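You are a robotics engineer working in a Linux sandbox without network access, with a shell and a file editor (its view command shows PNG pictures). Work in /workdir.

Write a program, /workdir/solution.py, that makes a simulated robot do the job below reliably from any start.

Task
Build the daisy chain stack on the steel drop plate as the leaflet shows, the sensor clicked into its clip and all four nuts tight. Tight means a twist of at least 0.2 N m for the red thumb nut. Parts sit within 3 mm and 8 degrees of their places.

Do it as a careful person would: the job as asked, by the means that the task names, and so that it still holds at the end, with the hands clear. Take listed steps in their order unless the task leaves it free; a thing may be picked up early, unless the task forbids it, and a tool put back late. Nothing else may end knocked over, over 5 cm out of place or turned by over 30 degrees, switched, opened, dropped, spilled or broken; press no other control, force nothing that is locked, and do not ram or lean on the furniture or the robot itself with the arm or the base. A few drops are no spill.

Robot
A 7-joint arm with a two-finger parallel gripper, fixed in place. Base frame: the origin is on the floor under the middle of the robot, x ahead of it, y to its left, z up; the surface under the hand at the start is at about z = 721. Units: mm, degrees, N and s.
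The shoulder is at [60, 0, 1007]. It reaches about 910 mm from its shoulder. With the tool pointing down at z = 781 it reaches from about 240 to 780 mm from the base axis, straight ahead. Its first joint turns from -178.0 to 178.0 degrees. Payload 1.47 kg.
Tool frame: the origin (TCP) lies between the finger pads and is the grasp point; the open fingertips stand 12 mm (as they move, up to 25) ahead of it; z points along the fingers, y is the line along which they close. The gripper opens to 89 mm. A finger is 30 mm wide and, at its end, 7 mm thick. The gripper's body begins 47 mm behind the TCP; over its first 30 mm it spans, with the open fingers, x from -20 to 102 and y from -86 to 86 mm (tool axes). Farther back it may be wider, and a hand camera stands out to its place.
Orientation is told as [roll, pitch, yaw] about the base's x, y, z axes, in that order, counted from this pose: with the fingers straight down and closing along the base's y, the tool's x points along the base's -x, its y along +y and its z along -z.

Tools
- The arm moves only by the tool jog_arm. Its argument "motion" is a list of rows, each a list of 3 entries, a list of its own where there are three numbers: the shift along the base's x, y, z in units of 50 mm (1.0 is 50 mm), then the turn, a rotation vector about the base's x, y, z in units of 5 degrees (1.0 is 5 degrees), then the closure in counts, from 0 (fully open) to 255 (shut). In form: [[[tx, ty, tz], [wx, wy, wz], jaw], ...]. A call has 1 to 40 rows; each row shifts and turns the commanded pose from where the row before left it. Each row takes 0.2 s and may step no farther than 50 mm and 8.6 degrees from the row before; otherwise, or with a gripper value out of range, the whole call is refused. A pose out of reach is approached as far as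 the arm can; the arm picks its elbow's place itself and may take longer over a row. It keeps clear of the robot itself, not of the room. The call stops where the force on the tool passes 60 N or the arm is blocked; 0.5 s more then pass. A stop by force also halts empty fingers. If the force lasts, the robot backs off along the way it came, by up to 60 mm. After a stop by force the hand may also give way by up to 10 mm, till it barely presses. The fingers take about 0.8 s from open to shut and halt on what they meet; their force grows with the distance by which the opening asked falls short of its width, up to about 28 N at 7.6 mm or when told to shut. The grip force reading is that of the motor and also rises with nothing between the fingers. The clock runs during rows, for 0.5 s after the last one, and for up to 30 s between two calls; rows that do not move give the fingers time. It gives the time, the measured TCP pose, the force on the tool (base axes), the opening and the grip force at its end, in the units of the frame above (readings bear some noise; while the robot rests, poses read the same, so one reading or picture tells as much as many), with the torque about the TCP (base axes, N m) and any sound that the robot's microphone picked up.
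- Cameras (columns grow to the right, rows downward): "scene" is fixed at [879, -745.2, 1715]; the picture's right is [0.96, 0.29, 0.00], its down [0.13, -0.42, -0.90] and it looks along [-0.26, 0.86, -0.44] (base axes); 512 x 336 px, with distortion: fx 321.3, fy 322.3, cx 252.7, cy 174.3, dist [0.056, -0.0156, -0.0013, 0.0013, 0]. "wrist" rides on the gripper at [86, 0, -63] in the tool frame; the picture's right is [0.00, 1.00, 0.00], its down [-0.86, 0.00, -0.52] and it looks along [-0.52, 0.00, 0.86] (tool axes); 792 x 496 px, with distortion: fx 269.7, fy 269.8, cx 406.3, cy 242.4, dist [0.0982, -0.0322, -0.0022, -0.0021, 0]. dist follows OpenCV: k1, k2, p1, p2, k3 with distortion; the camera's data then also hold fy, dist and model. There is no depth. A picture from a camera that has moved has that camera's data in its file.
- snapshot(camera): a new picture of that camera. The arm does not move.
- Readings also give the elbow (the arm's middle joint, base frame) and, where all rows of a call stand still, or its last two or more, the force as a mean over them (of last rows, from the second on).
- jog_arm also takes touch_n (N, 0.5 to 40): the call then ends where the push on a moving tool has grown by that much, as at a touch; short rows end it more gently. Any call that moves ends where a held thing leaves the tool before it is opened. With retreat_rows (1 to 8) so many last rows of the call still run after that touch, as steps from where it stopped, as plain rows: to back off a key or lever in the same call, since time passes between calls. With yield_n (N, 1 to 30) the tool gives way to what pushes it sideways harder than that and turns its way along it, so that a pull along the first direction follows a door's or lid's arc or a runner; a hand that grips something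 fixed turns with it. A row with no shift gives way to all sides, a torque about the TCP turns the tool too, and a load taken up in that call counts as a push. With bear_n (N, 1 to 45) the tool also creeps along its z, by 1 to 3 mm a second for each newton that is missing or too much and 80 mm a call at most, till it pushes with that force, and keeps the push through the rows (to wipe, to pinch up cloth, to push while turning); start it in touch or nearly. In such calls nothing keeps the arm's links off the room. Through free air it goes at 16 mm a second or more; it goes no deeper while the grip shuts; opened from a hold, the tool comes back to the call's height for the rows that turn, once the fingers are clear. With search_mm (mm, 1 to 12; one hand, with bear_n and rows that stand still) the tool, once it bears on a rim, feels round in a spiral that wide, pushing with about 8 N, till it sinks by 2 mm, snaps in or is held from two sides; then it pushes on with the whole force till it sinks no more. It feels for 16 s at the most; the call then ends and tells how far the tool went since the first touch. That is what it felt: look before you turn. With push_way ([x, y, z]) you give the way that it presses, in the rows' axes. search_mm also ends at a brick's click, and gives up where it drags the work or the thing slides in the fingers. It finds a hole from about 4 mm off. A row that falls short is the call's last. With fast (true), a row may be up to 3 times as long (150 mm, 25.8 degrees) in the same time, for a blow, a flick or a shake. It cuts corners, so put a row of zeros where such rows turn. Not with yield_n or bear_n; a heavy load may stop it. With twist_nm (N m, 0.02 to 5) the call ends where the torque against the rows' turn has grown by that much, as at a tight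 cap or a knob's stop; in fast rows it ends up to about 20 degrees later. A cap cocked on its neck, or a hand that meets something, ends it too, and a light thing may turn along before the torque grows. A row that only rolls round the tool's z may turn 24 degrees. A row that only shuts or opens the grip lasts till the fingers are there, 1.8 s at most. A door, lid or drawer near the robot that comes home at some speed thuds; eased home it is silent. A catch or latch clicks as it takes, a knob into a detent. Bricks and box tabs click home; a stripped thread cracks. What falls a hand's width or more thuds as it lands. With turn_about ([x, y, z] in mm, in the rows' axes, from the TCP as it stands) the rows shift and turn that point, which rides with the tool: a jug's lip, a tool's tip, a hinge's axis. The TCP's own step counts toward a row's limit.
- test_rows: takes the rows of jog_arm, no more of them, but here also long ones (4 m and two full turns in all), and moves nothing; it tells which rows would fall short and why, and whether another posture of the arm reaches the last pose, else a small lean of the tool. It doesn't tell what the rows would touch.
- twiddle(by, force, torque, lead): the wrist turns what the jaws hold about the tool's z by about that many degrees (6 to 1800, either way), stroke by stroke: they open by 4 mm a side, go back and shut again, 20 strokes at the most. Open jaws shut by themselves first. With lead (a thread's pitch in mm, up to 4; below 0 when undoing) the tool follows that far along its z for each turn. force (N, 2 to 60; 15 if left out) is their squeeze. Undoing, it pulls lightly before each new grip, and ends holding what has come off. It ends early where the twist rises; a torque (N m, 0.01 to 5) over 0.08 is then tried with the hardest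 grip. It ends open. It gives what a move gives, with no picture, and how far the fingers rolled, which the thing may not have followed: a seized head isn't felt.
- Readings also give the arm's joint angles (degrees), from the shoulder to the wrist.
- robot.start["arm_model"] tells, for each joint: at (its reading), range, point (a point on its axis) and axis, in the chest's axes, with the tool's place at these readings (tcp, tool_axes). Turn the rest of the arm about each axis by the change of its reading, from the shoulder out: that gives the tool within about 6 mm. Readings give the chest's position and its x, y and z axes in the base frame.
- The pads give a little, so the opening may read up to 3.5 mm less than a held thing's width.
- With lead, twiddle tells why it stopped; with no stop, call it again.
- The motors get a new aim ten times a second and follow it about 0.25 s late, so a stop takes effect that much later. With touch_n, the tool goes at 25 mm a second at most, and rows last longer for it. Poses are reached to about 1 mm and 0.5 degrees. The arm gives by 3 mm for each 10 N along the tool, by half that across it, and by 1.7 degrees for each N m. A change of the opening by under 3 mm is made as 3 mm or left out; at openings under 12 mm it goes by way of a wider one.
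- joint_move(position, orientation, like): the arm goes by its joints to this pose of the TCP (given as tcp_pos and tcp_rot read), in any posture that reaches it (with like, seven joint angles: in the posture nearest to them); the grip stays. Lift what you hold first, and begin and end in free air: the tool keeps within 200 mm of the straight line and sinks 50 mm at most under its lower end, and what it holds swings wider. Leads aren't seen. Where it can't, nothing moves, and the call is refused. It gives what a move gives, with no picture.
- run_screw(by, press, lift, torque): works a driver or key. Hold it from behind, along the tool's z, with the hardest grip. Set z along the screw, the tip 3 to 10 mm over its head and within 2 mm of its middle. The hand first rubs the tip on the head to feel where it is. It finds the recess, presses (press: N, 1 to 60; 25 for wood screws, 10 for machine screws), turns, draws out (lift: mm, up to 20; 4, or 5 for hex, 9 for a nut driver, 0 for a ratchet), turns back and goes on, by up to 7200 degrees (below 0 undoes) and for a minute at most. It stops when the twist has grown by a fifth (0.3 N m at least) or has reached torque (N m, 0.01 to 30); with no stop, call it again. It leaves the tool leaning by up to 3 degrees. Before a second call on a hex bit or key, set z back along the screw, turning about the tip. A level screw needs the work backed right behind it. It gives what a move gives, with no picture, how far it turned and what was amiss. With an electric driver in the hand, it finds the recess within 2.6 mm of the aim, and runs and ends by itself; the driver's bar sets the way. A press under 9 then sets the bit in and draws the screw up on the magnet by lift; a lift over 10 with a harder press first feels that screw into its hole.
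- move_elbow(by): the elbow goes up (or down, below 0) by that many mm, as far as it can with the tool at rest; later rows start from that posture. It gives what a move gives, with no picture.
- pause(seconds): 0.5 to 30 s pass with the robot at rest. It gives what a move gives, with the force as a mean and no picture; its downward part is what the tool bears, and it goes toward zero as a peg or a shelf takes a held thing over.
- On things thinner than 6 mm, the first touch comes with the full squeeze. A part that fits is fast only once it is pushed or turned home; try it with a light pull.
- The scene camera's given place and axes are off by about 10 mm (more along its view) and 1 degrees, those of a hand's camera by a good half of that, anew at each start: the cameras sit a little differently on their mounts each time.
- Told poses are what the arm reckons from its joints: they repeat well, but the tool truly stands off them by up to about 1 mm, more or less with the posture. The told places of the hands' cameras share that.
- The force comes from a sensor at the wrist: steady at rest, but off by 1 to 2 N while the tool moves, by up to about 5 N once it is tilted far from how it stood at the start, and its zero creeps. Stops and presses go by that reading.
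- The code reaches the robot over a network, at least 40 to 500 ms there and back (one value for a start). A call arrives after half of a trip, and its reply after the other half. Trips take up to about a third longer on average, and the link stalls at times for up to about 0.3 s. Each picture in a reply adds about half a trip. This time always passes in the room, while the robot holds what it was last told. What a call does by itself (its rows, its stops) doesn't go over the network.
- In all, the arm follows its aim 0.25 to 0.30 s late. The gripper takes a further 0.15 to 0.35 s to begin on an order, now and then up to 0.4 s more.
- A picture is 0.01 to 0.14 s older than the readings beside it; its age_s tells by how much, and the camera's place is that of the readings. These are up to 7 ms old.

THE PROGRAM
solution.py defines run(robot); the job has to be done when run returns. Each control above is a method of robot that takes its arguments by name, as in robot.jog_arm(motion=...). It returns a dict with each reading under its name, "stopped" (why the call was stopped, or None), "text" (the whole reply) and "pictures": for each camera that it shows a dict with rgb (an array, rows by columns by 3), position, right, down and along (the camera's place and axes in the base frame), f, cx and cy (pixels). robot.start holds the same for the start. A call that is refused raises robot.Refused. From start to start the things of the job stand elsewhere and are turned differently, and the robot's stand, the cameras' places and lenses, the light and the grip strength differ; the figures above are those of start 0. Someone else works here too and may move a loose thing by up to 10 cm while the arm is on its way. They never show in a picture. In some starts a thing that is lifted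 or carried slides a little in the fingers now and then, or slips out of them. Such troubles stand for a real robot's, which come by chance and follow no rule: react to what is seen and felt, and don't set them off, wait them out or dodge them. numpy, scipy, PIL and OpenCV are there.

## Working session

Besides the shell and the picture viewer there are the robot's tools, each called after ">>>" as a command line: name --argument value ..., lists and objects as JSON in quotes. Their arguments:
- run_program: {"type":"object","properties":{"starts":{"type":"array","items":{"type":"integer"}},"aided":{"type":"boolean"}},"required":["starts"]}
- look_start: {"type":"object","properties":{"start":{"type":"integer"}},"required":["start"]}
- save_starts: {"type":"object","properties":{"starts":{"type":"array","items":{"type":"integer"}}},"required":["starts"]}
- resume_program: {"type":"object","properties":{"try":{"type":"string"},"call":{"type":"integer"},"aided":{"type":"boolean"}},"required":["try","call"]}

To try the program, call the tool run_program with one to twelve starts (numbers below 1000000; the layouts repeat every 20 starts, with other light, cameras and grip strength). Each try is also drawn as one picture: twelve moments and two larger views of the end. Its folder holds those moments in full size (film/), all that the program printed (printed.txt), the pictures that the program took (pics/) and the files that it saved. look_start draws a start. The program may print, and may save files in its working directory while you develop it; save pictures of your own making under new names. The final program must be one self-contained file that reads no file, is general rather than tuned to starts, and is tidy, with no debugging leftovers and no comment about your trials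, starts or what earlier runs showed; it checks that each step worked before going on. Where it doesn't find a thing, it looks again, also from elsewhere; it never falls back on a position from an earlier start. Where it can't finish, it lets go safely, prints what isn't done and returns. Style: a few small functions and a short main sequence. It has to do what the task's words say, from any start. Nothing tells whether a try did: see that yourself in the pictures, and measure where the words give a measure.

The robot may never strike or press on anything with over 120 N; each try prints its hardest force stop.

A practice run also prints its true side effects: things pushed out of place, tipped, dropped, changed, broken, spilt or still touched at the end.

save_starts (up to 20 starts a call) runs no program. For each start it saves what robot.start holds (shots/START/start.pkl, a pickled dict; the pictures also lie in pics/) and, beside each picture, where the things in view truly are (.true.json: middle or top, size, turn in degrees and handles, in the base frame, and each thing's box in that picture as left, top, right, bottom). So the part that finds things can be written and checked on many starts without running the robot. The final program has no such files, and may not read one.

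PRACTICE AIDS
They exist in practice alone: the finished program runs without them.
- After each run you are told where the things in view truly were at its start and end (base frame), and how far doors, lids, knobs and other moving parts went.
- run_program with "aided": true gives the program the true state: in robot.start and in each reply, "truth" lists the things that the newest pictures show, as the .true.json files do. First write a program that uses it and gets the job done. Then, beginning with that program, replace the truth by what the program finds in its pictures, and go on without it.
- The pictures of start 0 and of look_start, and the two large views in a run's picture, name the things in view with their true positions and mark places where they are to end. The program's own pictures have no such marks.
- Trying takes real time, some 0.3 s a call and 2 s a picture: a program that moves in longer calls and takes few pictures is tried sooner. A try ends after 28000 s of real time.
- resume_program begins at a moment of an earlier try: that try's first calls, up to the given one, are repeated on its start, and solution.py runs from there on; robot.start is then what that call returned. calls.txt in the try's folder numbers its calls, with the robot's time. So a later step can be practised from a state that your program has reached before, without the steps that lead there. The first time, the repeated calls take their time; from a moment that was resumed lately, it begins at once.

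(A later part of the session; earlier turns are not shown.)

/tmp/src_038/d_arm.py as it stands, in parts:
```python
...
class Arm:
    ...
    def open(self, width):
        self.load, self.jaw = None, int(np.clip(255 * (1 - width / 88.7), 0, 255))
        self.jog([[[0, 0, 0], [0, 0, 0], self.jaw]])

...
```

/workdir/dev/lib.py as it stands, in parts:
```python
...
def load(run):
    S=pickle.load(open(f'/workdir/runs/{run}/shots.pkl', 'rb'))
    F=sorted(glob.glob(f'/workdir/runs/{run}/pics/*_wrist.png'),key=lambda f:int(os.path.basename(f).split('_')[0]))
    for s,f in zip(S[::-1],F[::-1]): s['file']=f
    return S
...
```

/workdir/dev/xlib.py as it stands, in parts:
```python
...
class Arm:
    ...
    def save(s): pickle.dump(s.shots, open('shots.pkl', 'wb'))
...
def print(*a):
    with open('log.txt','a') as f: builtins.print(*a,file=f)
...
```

```bash
cd /workdir && cat > dev/picks.py <<'E'
import json,glob,numpy as np,os,sys
def poses(run):
    out=[]
    for f in sorted(glob.glob(f'runs/{run}/pics/*_wrist.json'),key=lambda s:int(os.path.basename(s).split('_')[0])):
        c=json.load(open(f)); k=int(os.path.basename(f).split('_')[0])
        C=np.array([c['right'],c['down'],c['along']]).T
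        T=np.array([[0,1,0],[-0.857,0,-0.515],[-0.515,0,0.857]]).T
        R=C@T.T; p=np.array(c['position'])-R@[86,0,-63]
        out.append((k,p,R,f.replace('.json','.png')))
    return out
def picks(P):
    L=[]
    for i in range(1,len(P)):
        d=P[i][1]-P[i-1][1]
        ang=np.degrees(np.arccos(np.clip((np.trace(P[i][2].T@P[i-1][2])-1)/2,-1,1)))
        if ang<3 and -31<d[2]<-22 and np.hypot(*d[:2])<8: L.append(i)
    return L
if __name__=='__main__':
    for run in sys.argv[1:]:
        P=poses(run); L=picks(P)
        print(run,len(P),'pics',len(L),'picks')
        print('  ',' | '.join(f"{P[i][0]}:{P[i][1][0]:.0f},{P[i][1][1]:.0f},{P[i][1][2]:.0f} l{np.degrees(np.arccos(min(1,-P[i][2][2,2]))):.0f}" for i in L))
E
python dev/picks.py $(ls runs | grep -E '^04[01]_')
cat > /tmp/leaf.py <<'E'
import json,glob,numpy as np,os,cv2
best=[]
for run,pt,yaw in (('041_start435',[496,663,861],-43),('041_start437',[477,737,856],-46),('040_start430',[674,581,845],-50),('041_start432',[535,725,859],-49)):
    for f in glob.glob(f'runs/{run}/pics/*_wrist.json'):
        c=json.load(open(f)); d=np.array(pt)-[20,20,70]-np.array(c['position']); z=d@np.array(c['along'])
        if z<30: continue
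        x=d@np.array(c['right'])/z; y=d@np.array(c['down'])/z
        best.append((max(abs(x)/1.35,abs(y)/.87),f,x,y))
best.sort(); print(best[:4])
ims=[cv2.imread(b[1].replace('.json','.png')) for b in best[:16:4]]
cv2.imwrite('/tmp/b.png',np.vstack([np.hstack(ims[:2]),np.hstack(ims[2:4])]))
E
python /tmp/leaf.py
```

```text
040_start430 199 pics 19 picks
   67:463,545,743 l1 | 92:265,528,741 l25 | 117:559,113,745 l1 | 172:282,418,740 l1 | 205:520,482,740 l1 | 238:490,598,742 l10 | 260:558,115,739 l1 | 293:370,196,740 l1 | 325:168,515,739 l1 | 360:571,408,743 l1 | 392:346,267,743 l1 | 423:529,261,749 l1 | 457:677,213,743 l1 | 489:370,723,742 l40 | 533:466,284,741 l1 | 652:537,285,746 l1 | 743:666,381,741 l10 | 764:200,522,740 l1 | 852:480,49,740 l1
041_start431 197 pics 18 picks
   95:402,759,742 l40 | 121:171,495,744 l25 | 146:222,403,748 l1 | 193:348,558,742 l1 | 229:321,603,741 l1 | 262:426,548,741 l1 | 296:675,366,743 l10 | 317:559,139,741 l1 | 349:77,520,743 l1 | 383:281,400,745 l1 | 414:343,280,745 l1 | 446:282,315,745 l1 | 477:482,298,752 l1 | 509:208,677,744 l1 | 543:384,304,743 l1 | 637:466,520,743 l1 | 738:550,389,750 l1 | 829:577,222,743 l1
041_start432 250 pics 17 picks
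   70:402,634,756 l25 | 98:559,69,760 l1 | 138:124,522,754 l1 | 173:288,312,753 l1 | 206:491,484,755 l1 | 240:374,141,753 l1 | 272:284,681,756 l5 | 306:268,353,757 l1 | 339:359,598,758 l1 | 370:448,341,763 l1 | 425:489,574,758 l20 | 446:104,572,758 l1 | 479:133,713,756 l5 | 513:413,560,756 l1 | 642:415,283,761 l1 | 765:391,221,762 l1 | 880:533,232,755 l1
041_start433 192 pics 18 picks
   68:571,438,760 l5 | 93:389,479,758 l25 | 124:366,306,762 l1 | 164:390,357,756 l1 | 196:638,342,756 l1 | 229:629,169,762 l1 | 261:753,351,758 l20 | 285:629,43,755 l1 | 318:430,224,759 l1 | 353:588,264,760 l1 | 386:337,346,760 l1 | 417:506,54,760 l1 | 448:654,102,759 l1 | 479:273,451,757 l1 | 513:525,474,757 l1 | 608:619,400,757 l1 | 712:709,106,757 l1 | 806:581,15,757 l1
041_start434 235 pics 20 picks
   69:408,583,742 l25 | 94:320,380,745 l1 | 161:583,387,740 l1 | 194:403,201,739 l1 | 227:700,415,743 l20 | 251:295,450,740 l1 | 284:653,136,740 l1 | 315:253,537,740 l1 | 349:379,537,743 l1 | 381:426,277,744 l1 | 417:461,245,744 l1 | 449:516,55,743 l1 | 480:543,527,741 l10 | 514:694,350,748 l10 | 535:310,527,746 l25 | 557:322,401,741 l1 | 671:597,224,748 l1 | 784:444,159,741 l1 | 892:811,350,742 l40 | 914:274,548,741 l1
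041_start435 186 pics 18 picks
   69:317,628,760 l5 | 94:244,406,759 l25 | 119:224,353,761 l1 | 156:158,493,756 l1 | 189:304,245,756 l1 | 223:496,313,761 l1 | 257:609,338,757 l1 | 290:28,580,757 l1 | 325:456,510,760 l1 | 360:130,571,759 l1 | 391:277,290,760 l1 | 423:464,366,765 l1 | 454:435,247,766 l1 | 485:144,665,758 l1 | 519:306,361,757 l1 | 612:444,191,757 l1 | 700:573,297,757 l1 | 789:523,192,757 l1
041_start436 201 pics 19 picks
   68:84,490,753 l25 | 101:440,92,757 l1 | 148:193,355,751 l1 | 205:471,573,752 l10 | 227:439,450,750 l1 | 260:584,176,750 l1 | 293:141,382,750 l1 | 325:161,565,752 l1 | 359:451,397,754 l1 | 391:491,474,754 l1 | 422:387,230,760 l1 | 448:332,309,754 l1 | 469:175,524,754 l1 | 501:464,281,760 l1 | 532:251,699,753 l10 | 566:263,355,752 l1 | 664:198,426,752 l1 | 756:545,377,753 l1 | 846:499,150,752 l1
041_start437 196 pics 18 picks
   74:319,661,755 l10 | 99:149,549,753 l25 | 123:487,136,756 l1 | 161:416,595,750 l1 | 196:550,475,750 l1 | 229:372,116,750 l1 | 262:575,209,750 l1 | 298:62,523,753 l1 | 341:128,451,753 l1 | 398:246,385,754 l1 | 429:360,543,754 l1 | 460:414,271,760 l1 | 491:595,275,754 l1 | 522:181,662,753 l1 | 556:426,499,751 l1 | 657:269,282,752 l1 | 742:518,417,753 l1 | 830:535,193,751 l1
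041_start438 249 pics 24 picks
   71:456,573,749 l15 | 97:489,181,748 l25 | 121:632,-6,752 l1 | 151:392,397,752 l1 | 205:441,455,746 l1 | 239:203,442,745 l1 | 271:449,363,752 l1 | 307:516,545,748 l10 | 334:369,360,748 l1 | 356:631,2,749 l25 | 378:274,330,745 l1 | 410:104,587,748 l1 | 444:387,586,749 l1 | 476:228,404,749 l1 | 508:499,503,749 l1 | 540:438,303,757 l1 | 571:259,787,748 l40 | 627:86,509,748 l1 | 661:273,331,748 l1 | 700:332,356,747 l1 | 794:657,451,749 l20 | 815:464,140,747 l1 | 917:599,278,746 l1 | 1024:554,215,747 l1
041_start439 191 pics 21 picks
   72:136,609,755 l25 | 97:138,609,757 l1 | 121:219,406,756 l25 | 145:463,282,759 l1 | 187:89,501,754 l1 | 220:267,690,755 l10 | 242:55,546,753 l1 | 275:310,665,755 l10 | 296:464,283,753 l1 | 328:308,236,753 l1 | 360:16,672,756 l1 | 395:359,543,757 l1 | 428:346,626,757 l1 | 459:93,420,757 l1 | 491:456,221,756 l1 | 522:143,747,757 l35 | 560:380,375,761 l1 | 651:241,292,754 l1 | 735:518,542,755 l10 | 755:33,594,755 l1 | 844:494,330,754 l1
[(np.float64(0.48487101602905), 'runs/041_start435/pics/022_wrist.json', np.float64(-0.651017384922669), np.float64(-0.4218377839452735)), (np.float64(0.527656924847502), 'runs/041_start435/pics/025_wrist.json', np.float64(0.451408782193531), np.float64(-0.45906152461732674)), (np.float64(0.5919690976665152), 'runs/040_start430/pics/038_wrist.json', np.float64(-0.7982201873388048), np.float64(0.5150131149698682)), (np.float64(0.6278560619783591), 'runs/040_start430/pics/229_wrist.json', np.float64(0.7566698389720372), np.float64(-0.5462347739211724))]
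```

View /tmp/b.png

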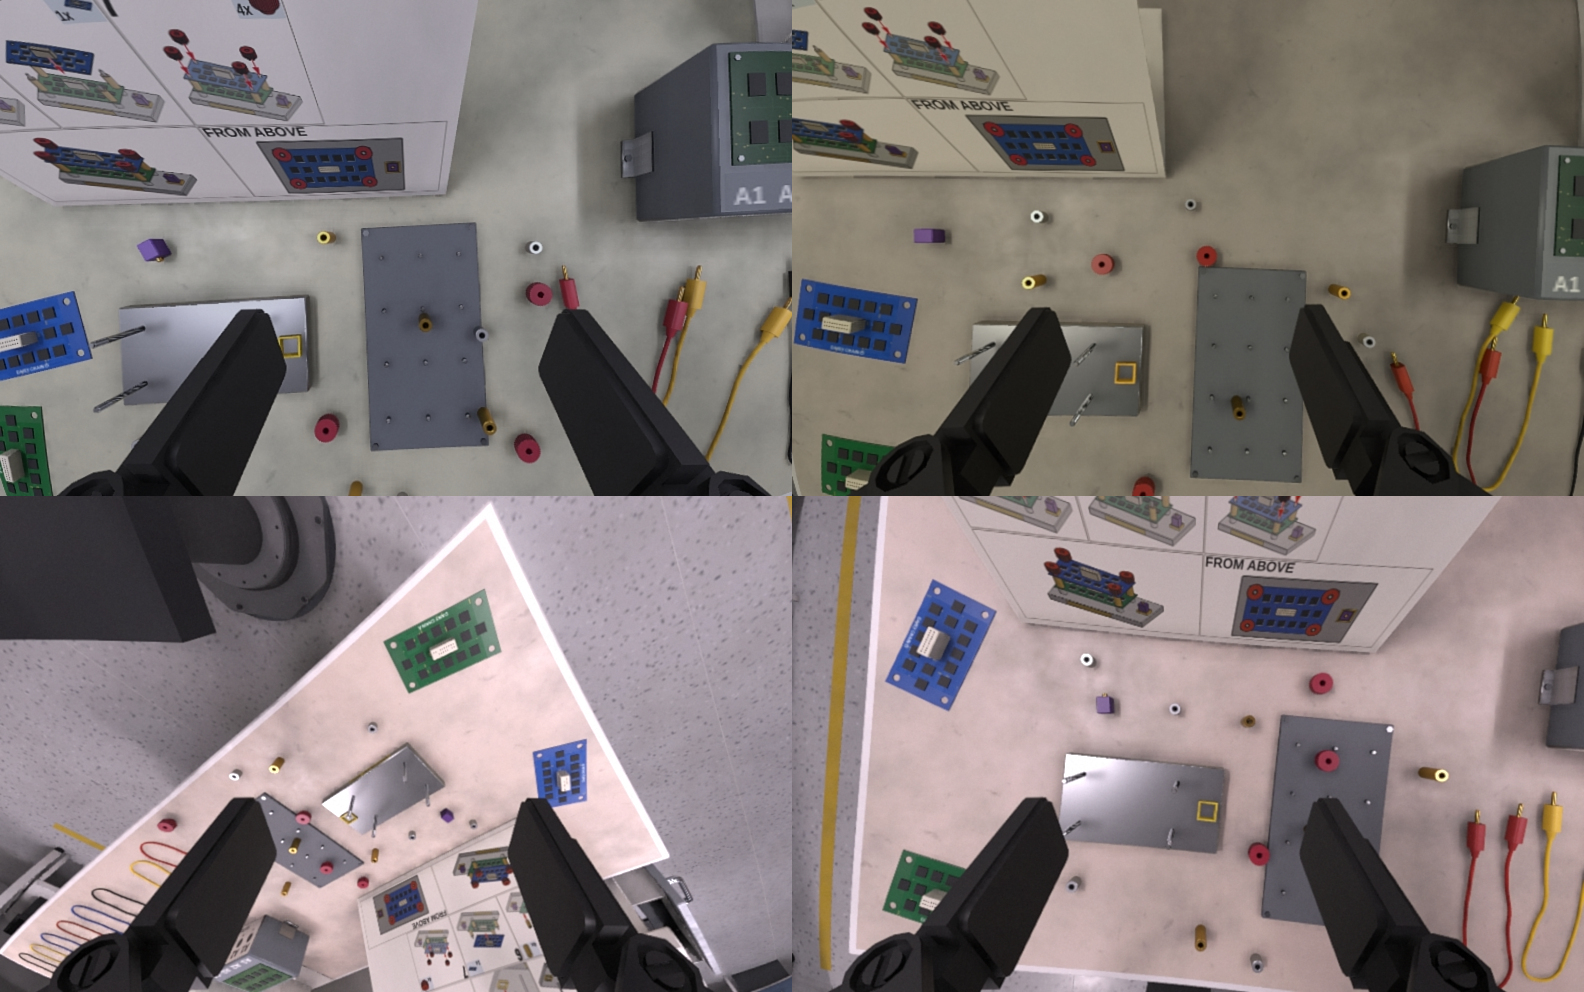

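```bash
cd /workdir && cat > /tmp/ev.py <<'E'
import sys; sys.path.insert(0,'dev')
from picks import *
from PIL import Image, ImageDraw
EV=[('041_start435',325,360),('041_start436',422,448),('041_start436',448,469),('041_start437',298,341),('041_start438',121,151),('041_start438',307,334),('041_start438',571,627),('041_start439',72,97)]
W,H=300,188
o=Image.new('RGB',(6*W,len(EV)*H))
for r,(run,a,b) in enumerate(EV):
    P=[p for p in poses(run) if a<=p[0]<=b]
    print(run,' | '.join(f"{p[0]}:{p[1][0]:.0f},{p[1][1]:.0f},{p[1][2]:.0f}" for p in P))
    S=P[:-1]
    if len(S)>6: S=[S[i] for i in np.linspace(0,len(S)-1,6).round().astype(int)]
    for i,p in enumerate(S):
        m=Image.open(p[3]).crop((156,120,656,433)).resize((W,H),Image.LANCZOS)
        ImageDraw.Draw(m).text((2,2),f"{run[-3:]} {p[0]}",fill=(255,255,0))
        o.paste(m,(i*W,r*H))
o.save('/tmp/a.png')
E
python /tmp/ev.py
```

```text
041_start435 325:456,510,760 | 329:254,577,842 | 332:253,576,834 | 343:221,586,843 | 345:287,564,842 | 350:83,570,842 | 352:172,560,843 | 357:130,571,788 | 360:130,571,759
041_start436 422:387,230,760 | 428:209,482,837 | 430:277,455,837 | 434:262,395,836 | 436:338,348,837 | 438:297,345,837 | 440:365,286,837 | 445:331,309,782 | 448:332,309,754
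041_start436 448:332,309,754 | 459:131,531,838 | 461:219,512,837 | 466:174,524,782 | 469:175,524,754
041_start437 298:62,523,753 | 301:170,506,837 | 303:401,391,837 | 306:293,464,828 | 324:261,478,837 | 326:323,447,837 | 331:83,455,837 | 333:172,442,837 | 338:128,451,781 | 341:128,451,753
041_start438 121:632,-6,752 | 129:339,460,833 | 131:397,421,832 | 136:331,466,832 | 138:405,414,833 | 140:355,424,832 | 142:424,367,832 | 148:391,398,780 | 151:392,397,752
041_start438 307:516,545,748 | 314:289,465,833 | 316:350,429,833 | 320:356,430,832 | 322:425,373,832 | 324:333,387,833 | 326:401,328,833 | 331:368,360,776 | 334:369,360,748
041_start438 571:259,787,748 | 594:83,569,833 | 596:171,559,833 | 601:127,571,776 | 606:269,520,833 | 608:332,491,833 | 612:78,572,832 | 614:168,562,833 | 616:42,510,832 | 618:133,505,832 | 624:86,510,776 | 627:86,509,748
041_start439 72:136,609,755 | 79:257,498,840 | 81:323,467,840 | 85:76,604,841 | 88:165,596,841 | 94:137,608,785 | 97:138,609,757
```

View /tmp/a.png

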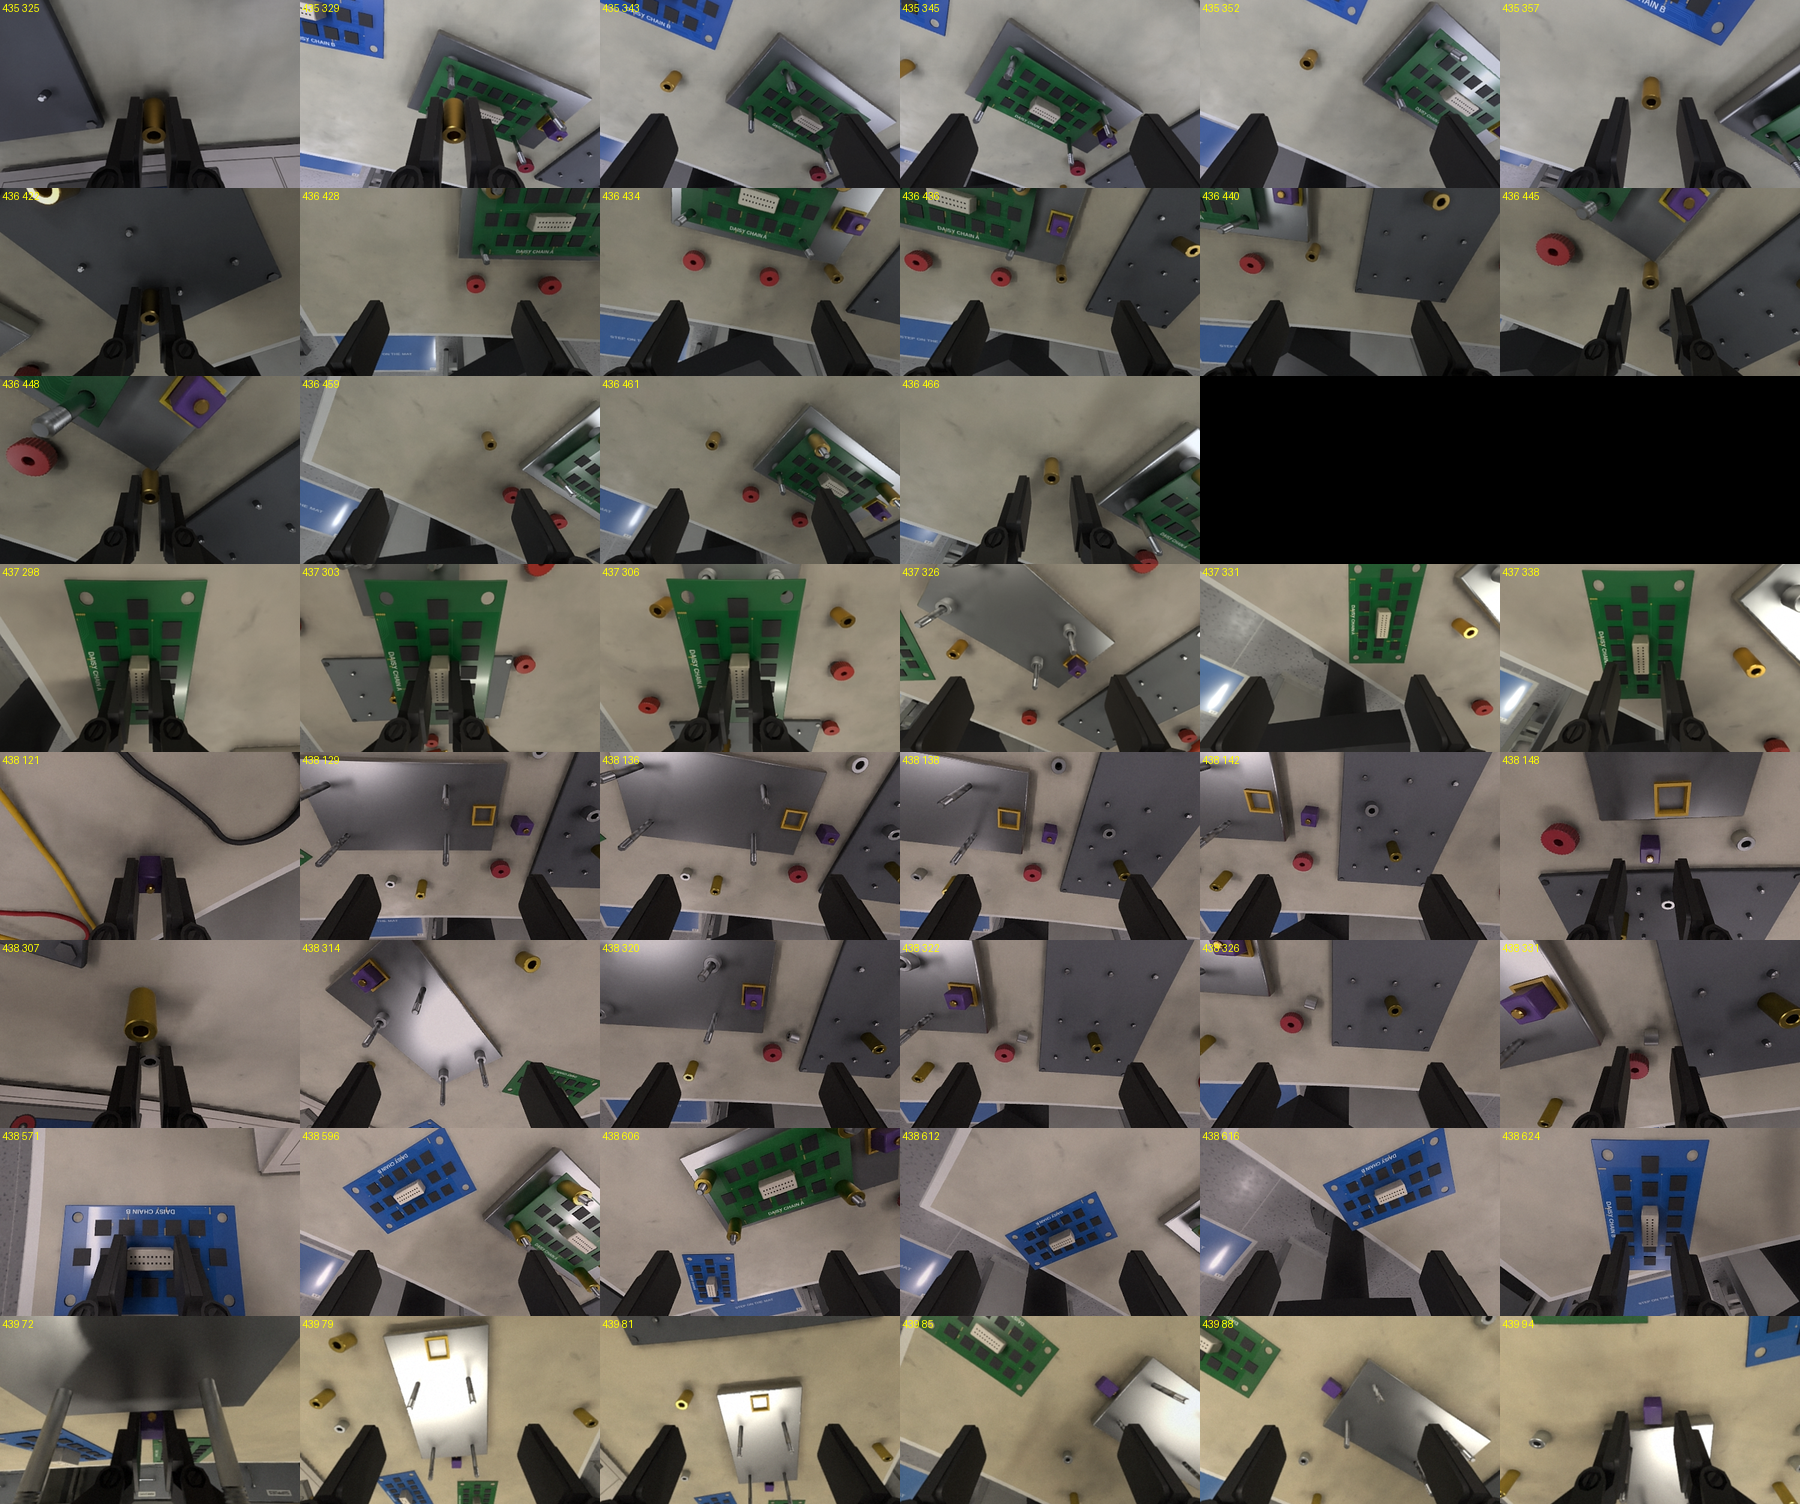

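```bash
cd /workdir && python dev/picks.py $(ls runs | grep -E '^038_'); md5sum solution.py runs/038_start400/solution.py runs/040_start430/solution.py runs/041_start439/solution.py; grep -n -E "^import|^from|[^.]open\(|imread|imwrite|pickle|truth|print\(" solution.py
```

```text
038_start400 211 pics 16 picks
   72:400,525,751 l30 | 97:437,450,755 l1 | 151:384,264,748 l1 | 185:506,366,749 l1 | 218:520,423,749 l1 | 250:575,106,748 l1 | 282:161,467,751 l1 | 317:390,140,752 l1 | 350:671,335,752 l1 | 381:501,48,752 l1 | 413:672,186,752 l1 | 444:279,625,751 l1 | 486:524,318,756 l1 | 611:336,229,750 l1 | 716:264,259,749 l1 | 805:569,242,757 l1
038_start401 219 pics 20 picks
   68:460,523,740 l25 | 93:273,381,745 l1 | 134:530,394,738 l1 | 182:411,616,740 l10 | 204:272,549,739 l1 | 236:561,139,739 l1 | 269:752,285,742 l20 | 290:248,501,738 l1 | 323:149,533,739 l1 | 358:495,485,743 l1 | 391:579,356,757 l1 | 486:184,601,743 l1 | 517:479,161,743 l1 | 548:509,118,742 l1 | 579:287,653,741 l1 | 612:342,362,740 l1 | 721:393,308,740 l1 | 821:544,532,740 l10 | 842:223,574,740 l1 | 944:642,158,741 l1
038_start402 258 pics 22 picks
   68:393,493,758 l1 | 93:516,375,757 l25 | 117:464,426,760 l1 | 155:327,324,755 l1 | 188:591,379,754 l1 | 221:557,110,764 l1 | 253:433,75,754 l1 | 285:269,412,755 l1 | 342:551,240,758 l1 | 374:738,91,759 l1 | 406:685,29,757 l1 | 437:792,118,758 l10 | 458:632,-5,758 l1 | 486:414,146,757 l1 | 507:290,383,757 l25 | 530:465,429,758 l1 | 561:392,600,755 l1 | 597:296,475,757 l1 | 631:558,340,756 l1 | 750:345,228,755 l1 | 869:641,336,755 l1 | 982:678,278,755 l1
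038_start403 198 pics 20 picks
   76:277,746,743 l25 | 102:563,232,743 l25 | 127:608,-3,745 l1 | 196:547,549,742 l10 | 218:297,357,740 l1 | 250:474,284,746 l1 | 282:440,236,746 l1 | 317:604,303,740 l1 | 349:130,594,742 l1 | 383:289,305,744 l1 | 414:547,354,750 l1 | 445:508,165,744 l1 | 477:718,392,744 l20 | 498:152,572,744 l1 | 530:221,460,743 l1 | 569:343,401,742 l1 | 659:441,613,743 l10 | 680:200,548,741 l1 | 764:507,392,748 l1 | 859:369,240,741 l1
038_start404 216 pics 23 picks
   67:417,613,754 l20 | 94:219,526,753 l25 | 118:605,210,757 l1 | 153:273,404,756 l1 | 200:396,295,751 l1 | 233:310,336,751 l1 | 306:486,193,757 l1 | 339:682,294,751 l1 | 363:648,281,753 l35 | 387:606,216,754 l25 | 409:585,162,751 l1 | 440:306,777,754 l40 | 474:467,464,755 l1 | 505:439,542,756 l1 | 536:512,533,755 l10 | 557:223,451,755 l1 | 587:240,354,755 l1 | 618:247,648,753 l1 | 652:335,284,752 l1 | 744:499,293,760 l1 | 830:532,138,752 l1 | 916:723,248,753 l10 | 937:151,525,752 l1
038_start405 198 pics 20 picks
   72:127,706,755 l15 | 96:86,571,754 l25 | 121:633,21,757 l1 | 160:256,374,752 l1 | 194:387,180,751 l1 | 227:509,193,751 l1 | 259:582,249,751 l1 | 291:110,460,753 l1 | 327:128,450,754 l1 | 361:311,373,755 l1 | 393:283,338,755 l1 | 425:317,680,755 l10 | 446:129,573,754 l1 | 480:269,279,754 l1 | 511:204,662,755 l1 | 545:452,516,753 l1 | 635:394,602,753 l1 | 734:428,318,758 l1 | 821:443,630,752 l10 | 841:583,307,754 l1
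038_start406 216 pics 17 picks
   69:635,324,758 l1 | 94:586,254,757 l25 | 120:536,-124,760 l1 | 216:399,165,754 l1 | 253:615,46,761 l1 | 285:579,-77,755 l1 | 317:703,-23,756 l1 | 351:323,437,755 l1 | 385:490,110,758 l1 | 420:380,325,759 l1 | 451:622,378,759 l1 | 482:317,-6,759 l1 | 513:555,470,757 l1 | 547:323,146,755 l1 | 662:484,26,764 l1 | 770:641,216,756 l1 | 874:468,-108,755 l1
038_start407 204 pics 20 picks
   69:140,569,741 l25 | 95:465,138,744 l1 | 135:379,452,738 l1 | 173:100,477,739 l1 | 206:188,342,738 l1 | 240:582,424,739 l1 | 273:9,618,740 l1 | 309:351,514,743 l1 | 341:156,370,741 l1 | 373:330,207,741 l1 | 405:381,132,742 l1 | 431:281,369,742 l1 | 452:463,211,742 l1 | 483:313,655,740 l5 | 518:32,547,741 l1 | 552:277,314,739 l1 | 636:81,423,739 l1 | 724:530,285,740 l1 | 823:597,607,740 l40 | 855:584,235,738 l1
038_start408 178 pics 17 picks
   68:314,536,744 l1 | 93:489,184,743 l25 | 118:248,332,746 l1 | 156:382,409,741 l1 | 189:171,390,739 l1 | 223:500,464,739 l1 | 256:430,138,740 l1 | 292:33,497,742 l1 | 326:448,508,744 l1 | 357:458,365,749 l1 | 389:457,281,749 l1 | 423:545,442,744 l1 | 455:113,654,742 l1 | 489:320,328,741 l1 | 584:408,463,741 l1 | 674:361,593,741 l1 | 764:535,277,741 l1
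038_start409 210 pics 19 picks
   71:109,522,749 l25 | 96:537,117,753 l1 | 159:424,553,747 l1 | 193:147,400,746 l1 | 226:46,549,746 l1 | 260:480,72,747 l1 | 286:353,344,747 l1 | 318:261,336,748 l1 | 353:628,399,751 l1 | 385:400,148,751 l1 | 439:675,281,751 l1 | 471:680,218,751 l1 | 504:194,636,747 l1 | 537:310,601,749 l1 | 631:451,494,748 l1 | 730:383,597,748 l1 | 762:176,549,748 l1 | 858:661,472,750 l20 | 878:633,43,748 l1
d8e68dc5575789d1bafc9aa0bd96a7b6  solution.py
d8e68dc5575789d1bafc9aa0bd96a7b6  runs/038_start400/solution.py
d8e68dc5575789d1bafc9aa0bd96a7b6  runs/040_start430/solution.py
d8e68dc5575789d1bafc9aa0bd96a7b6  runs/041_start439/solution.py
6:from contextlib import suppress
7:from copy import copy
8:from dataclasses import dataclass, replace
9:from functools import cache, cached_property
10:from heapq import heappop, heappush
11:from itertools import combinations, cycle, pairwise, product
13:import cv2
14:import numpy as np
15:from scipy import ndimage
16:from scipy.optimize import least_squares
17:from scipy.spatial.transform import Rotation
795:    def open(self, width):
1481:            print(f"A thumb nut may not be tight: the plate turned along at {borne:.2f} N m.")
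1595:        print(f"Stopped: {error}. Not fitted:", ", ".join(kind.name for kind, _, _ in STEPS[done:]))
```

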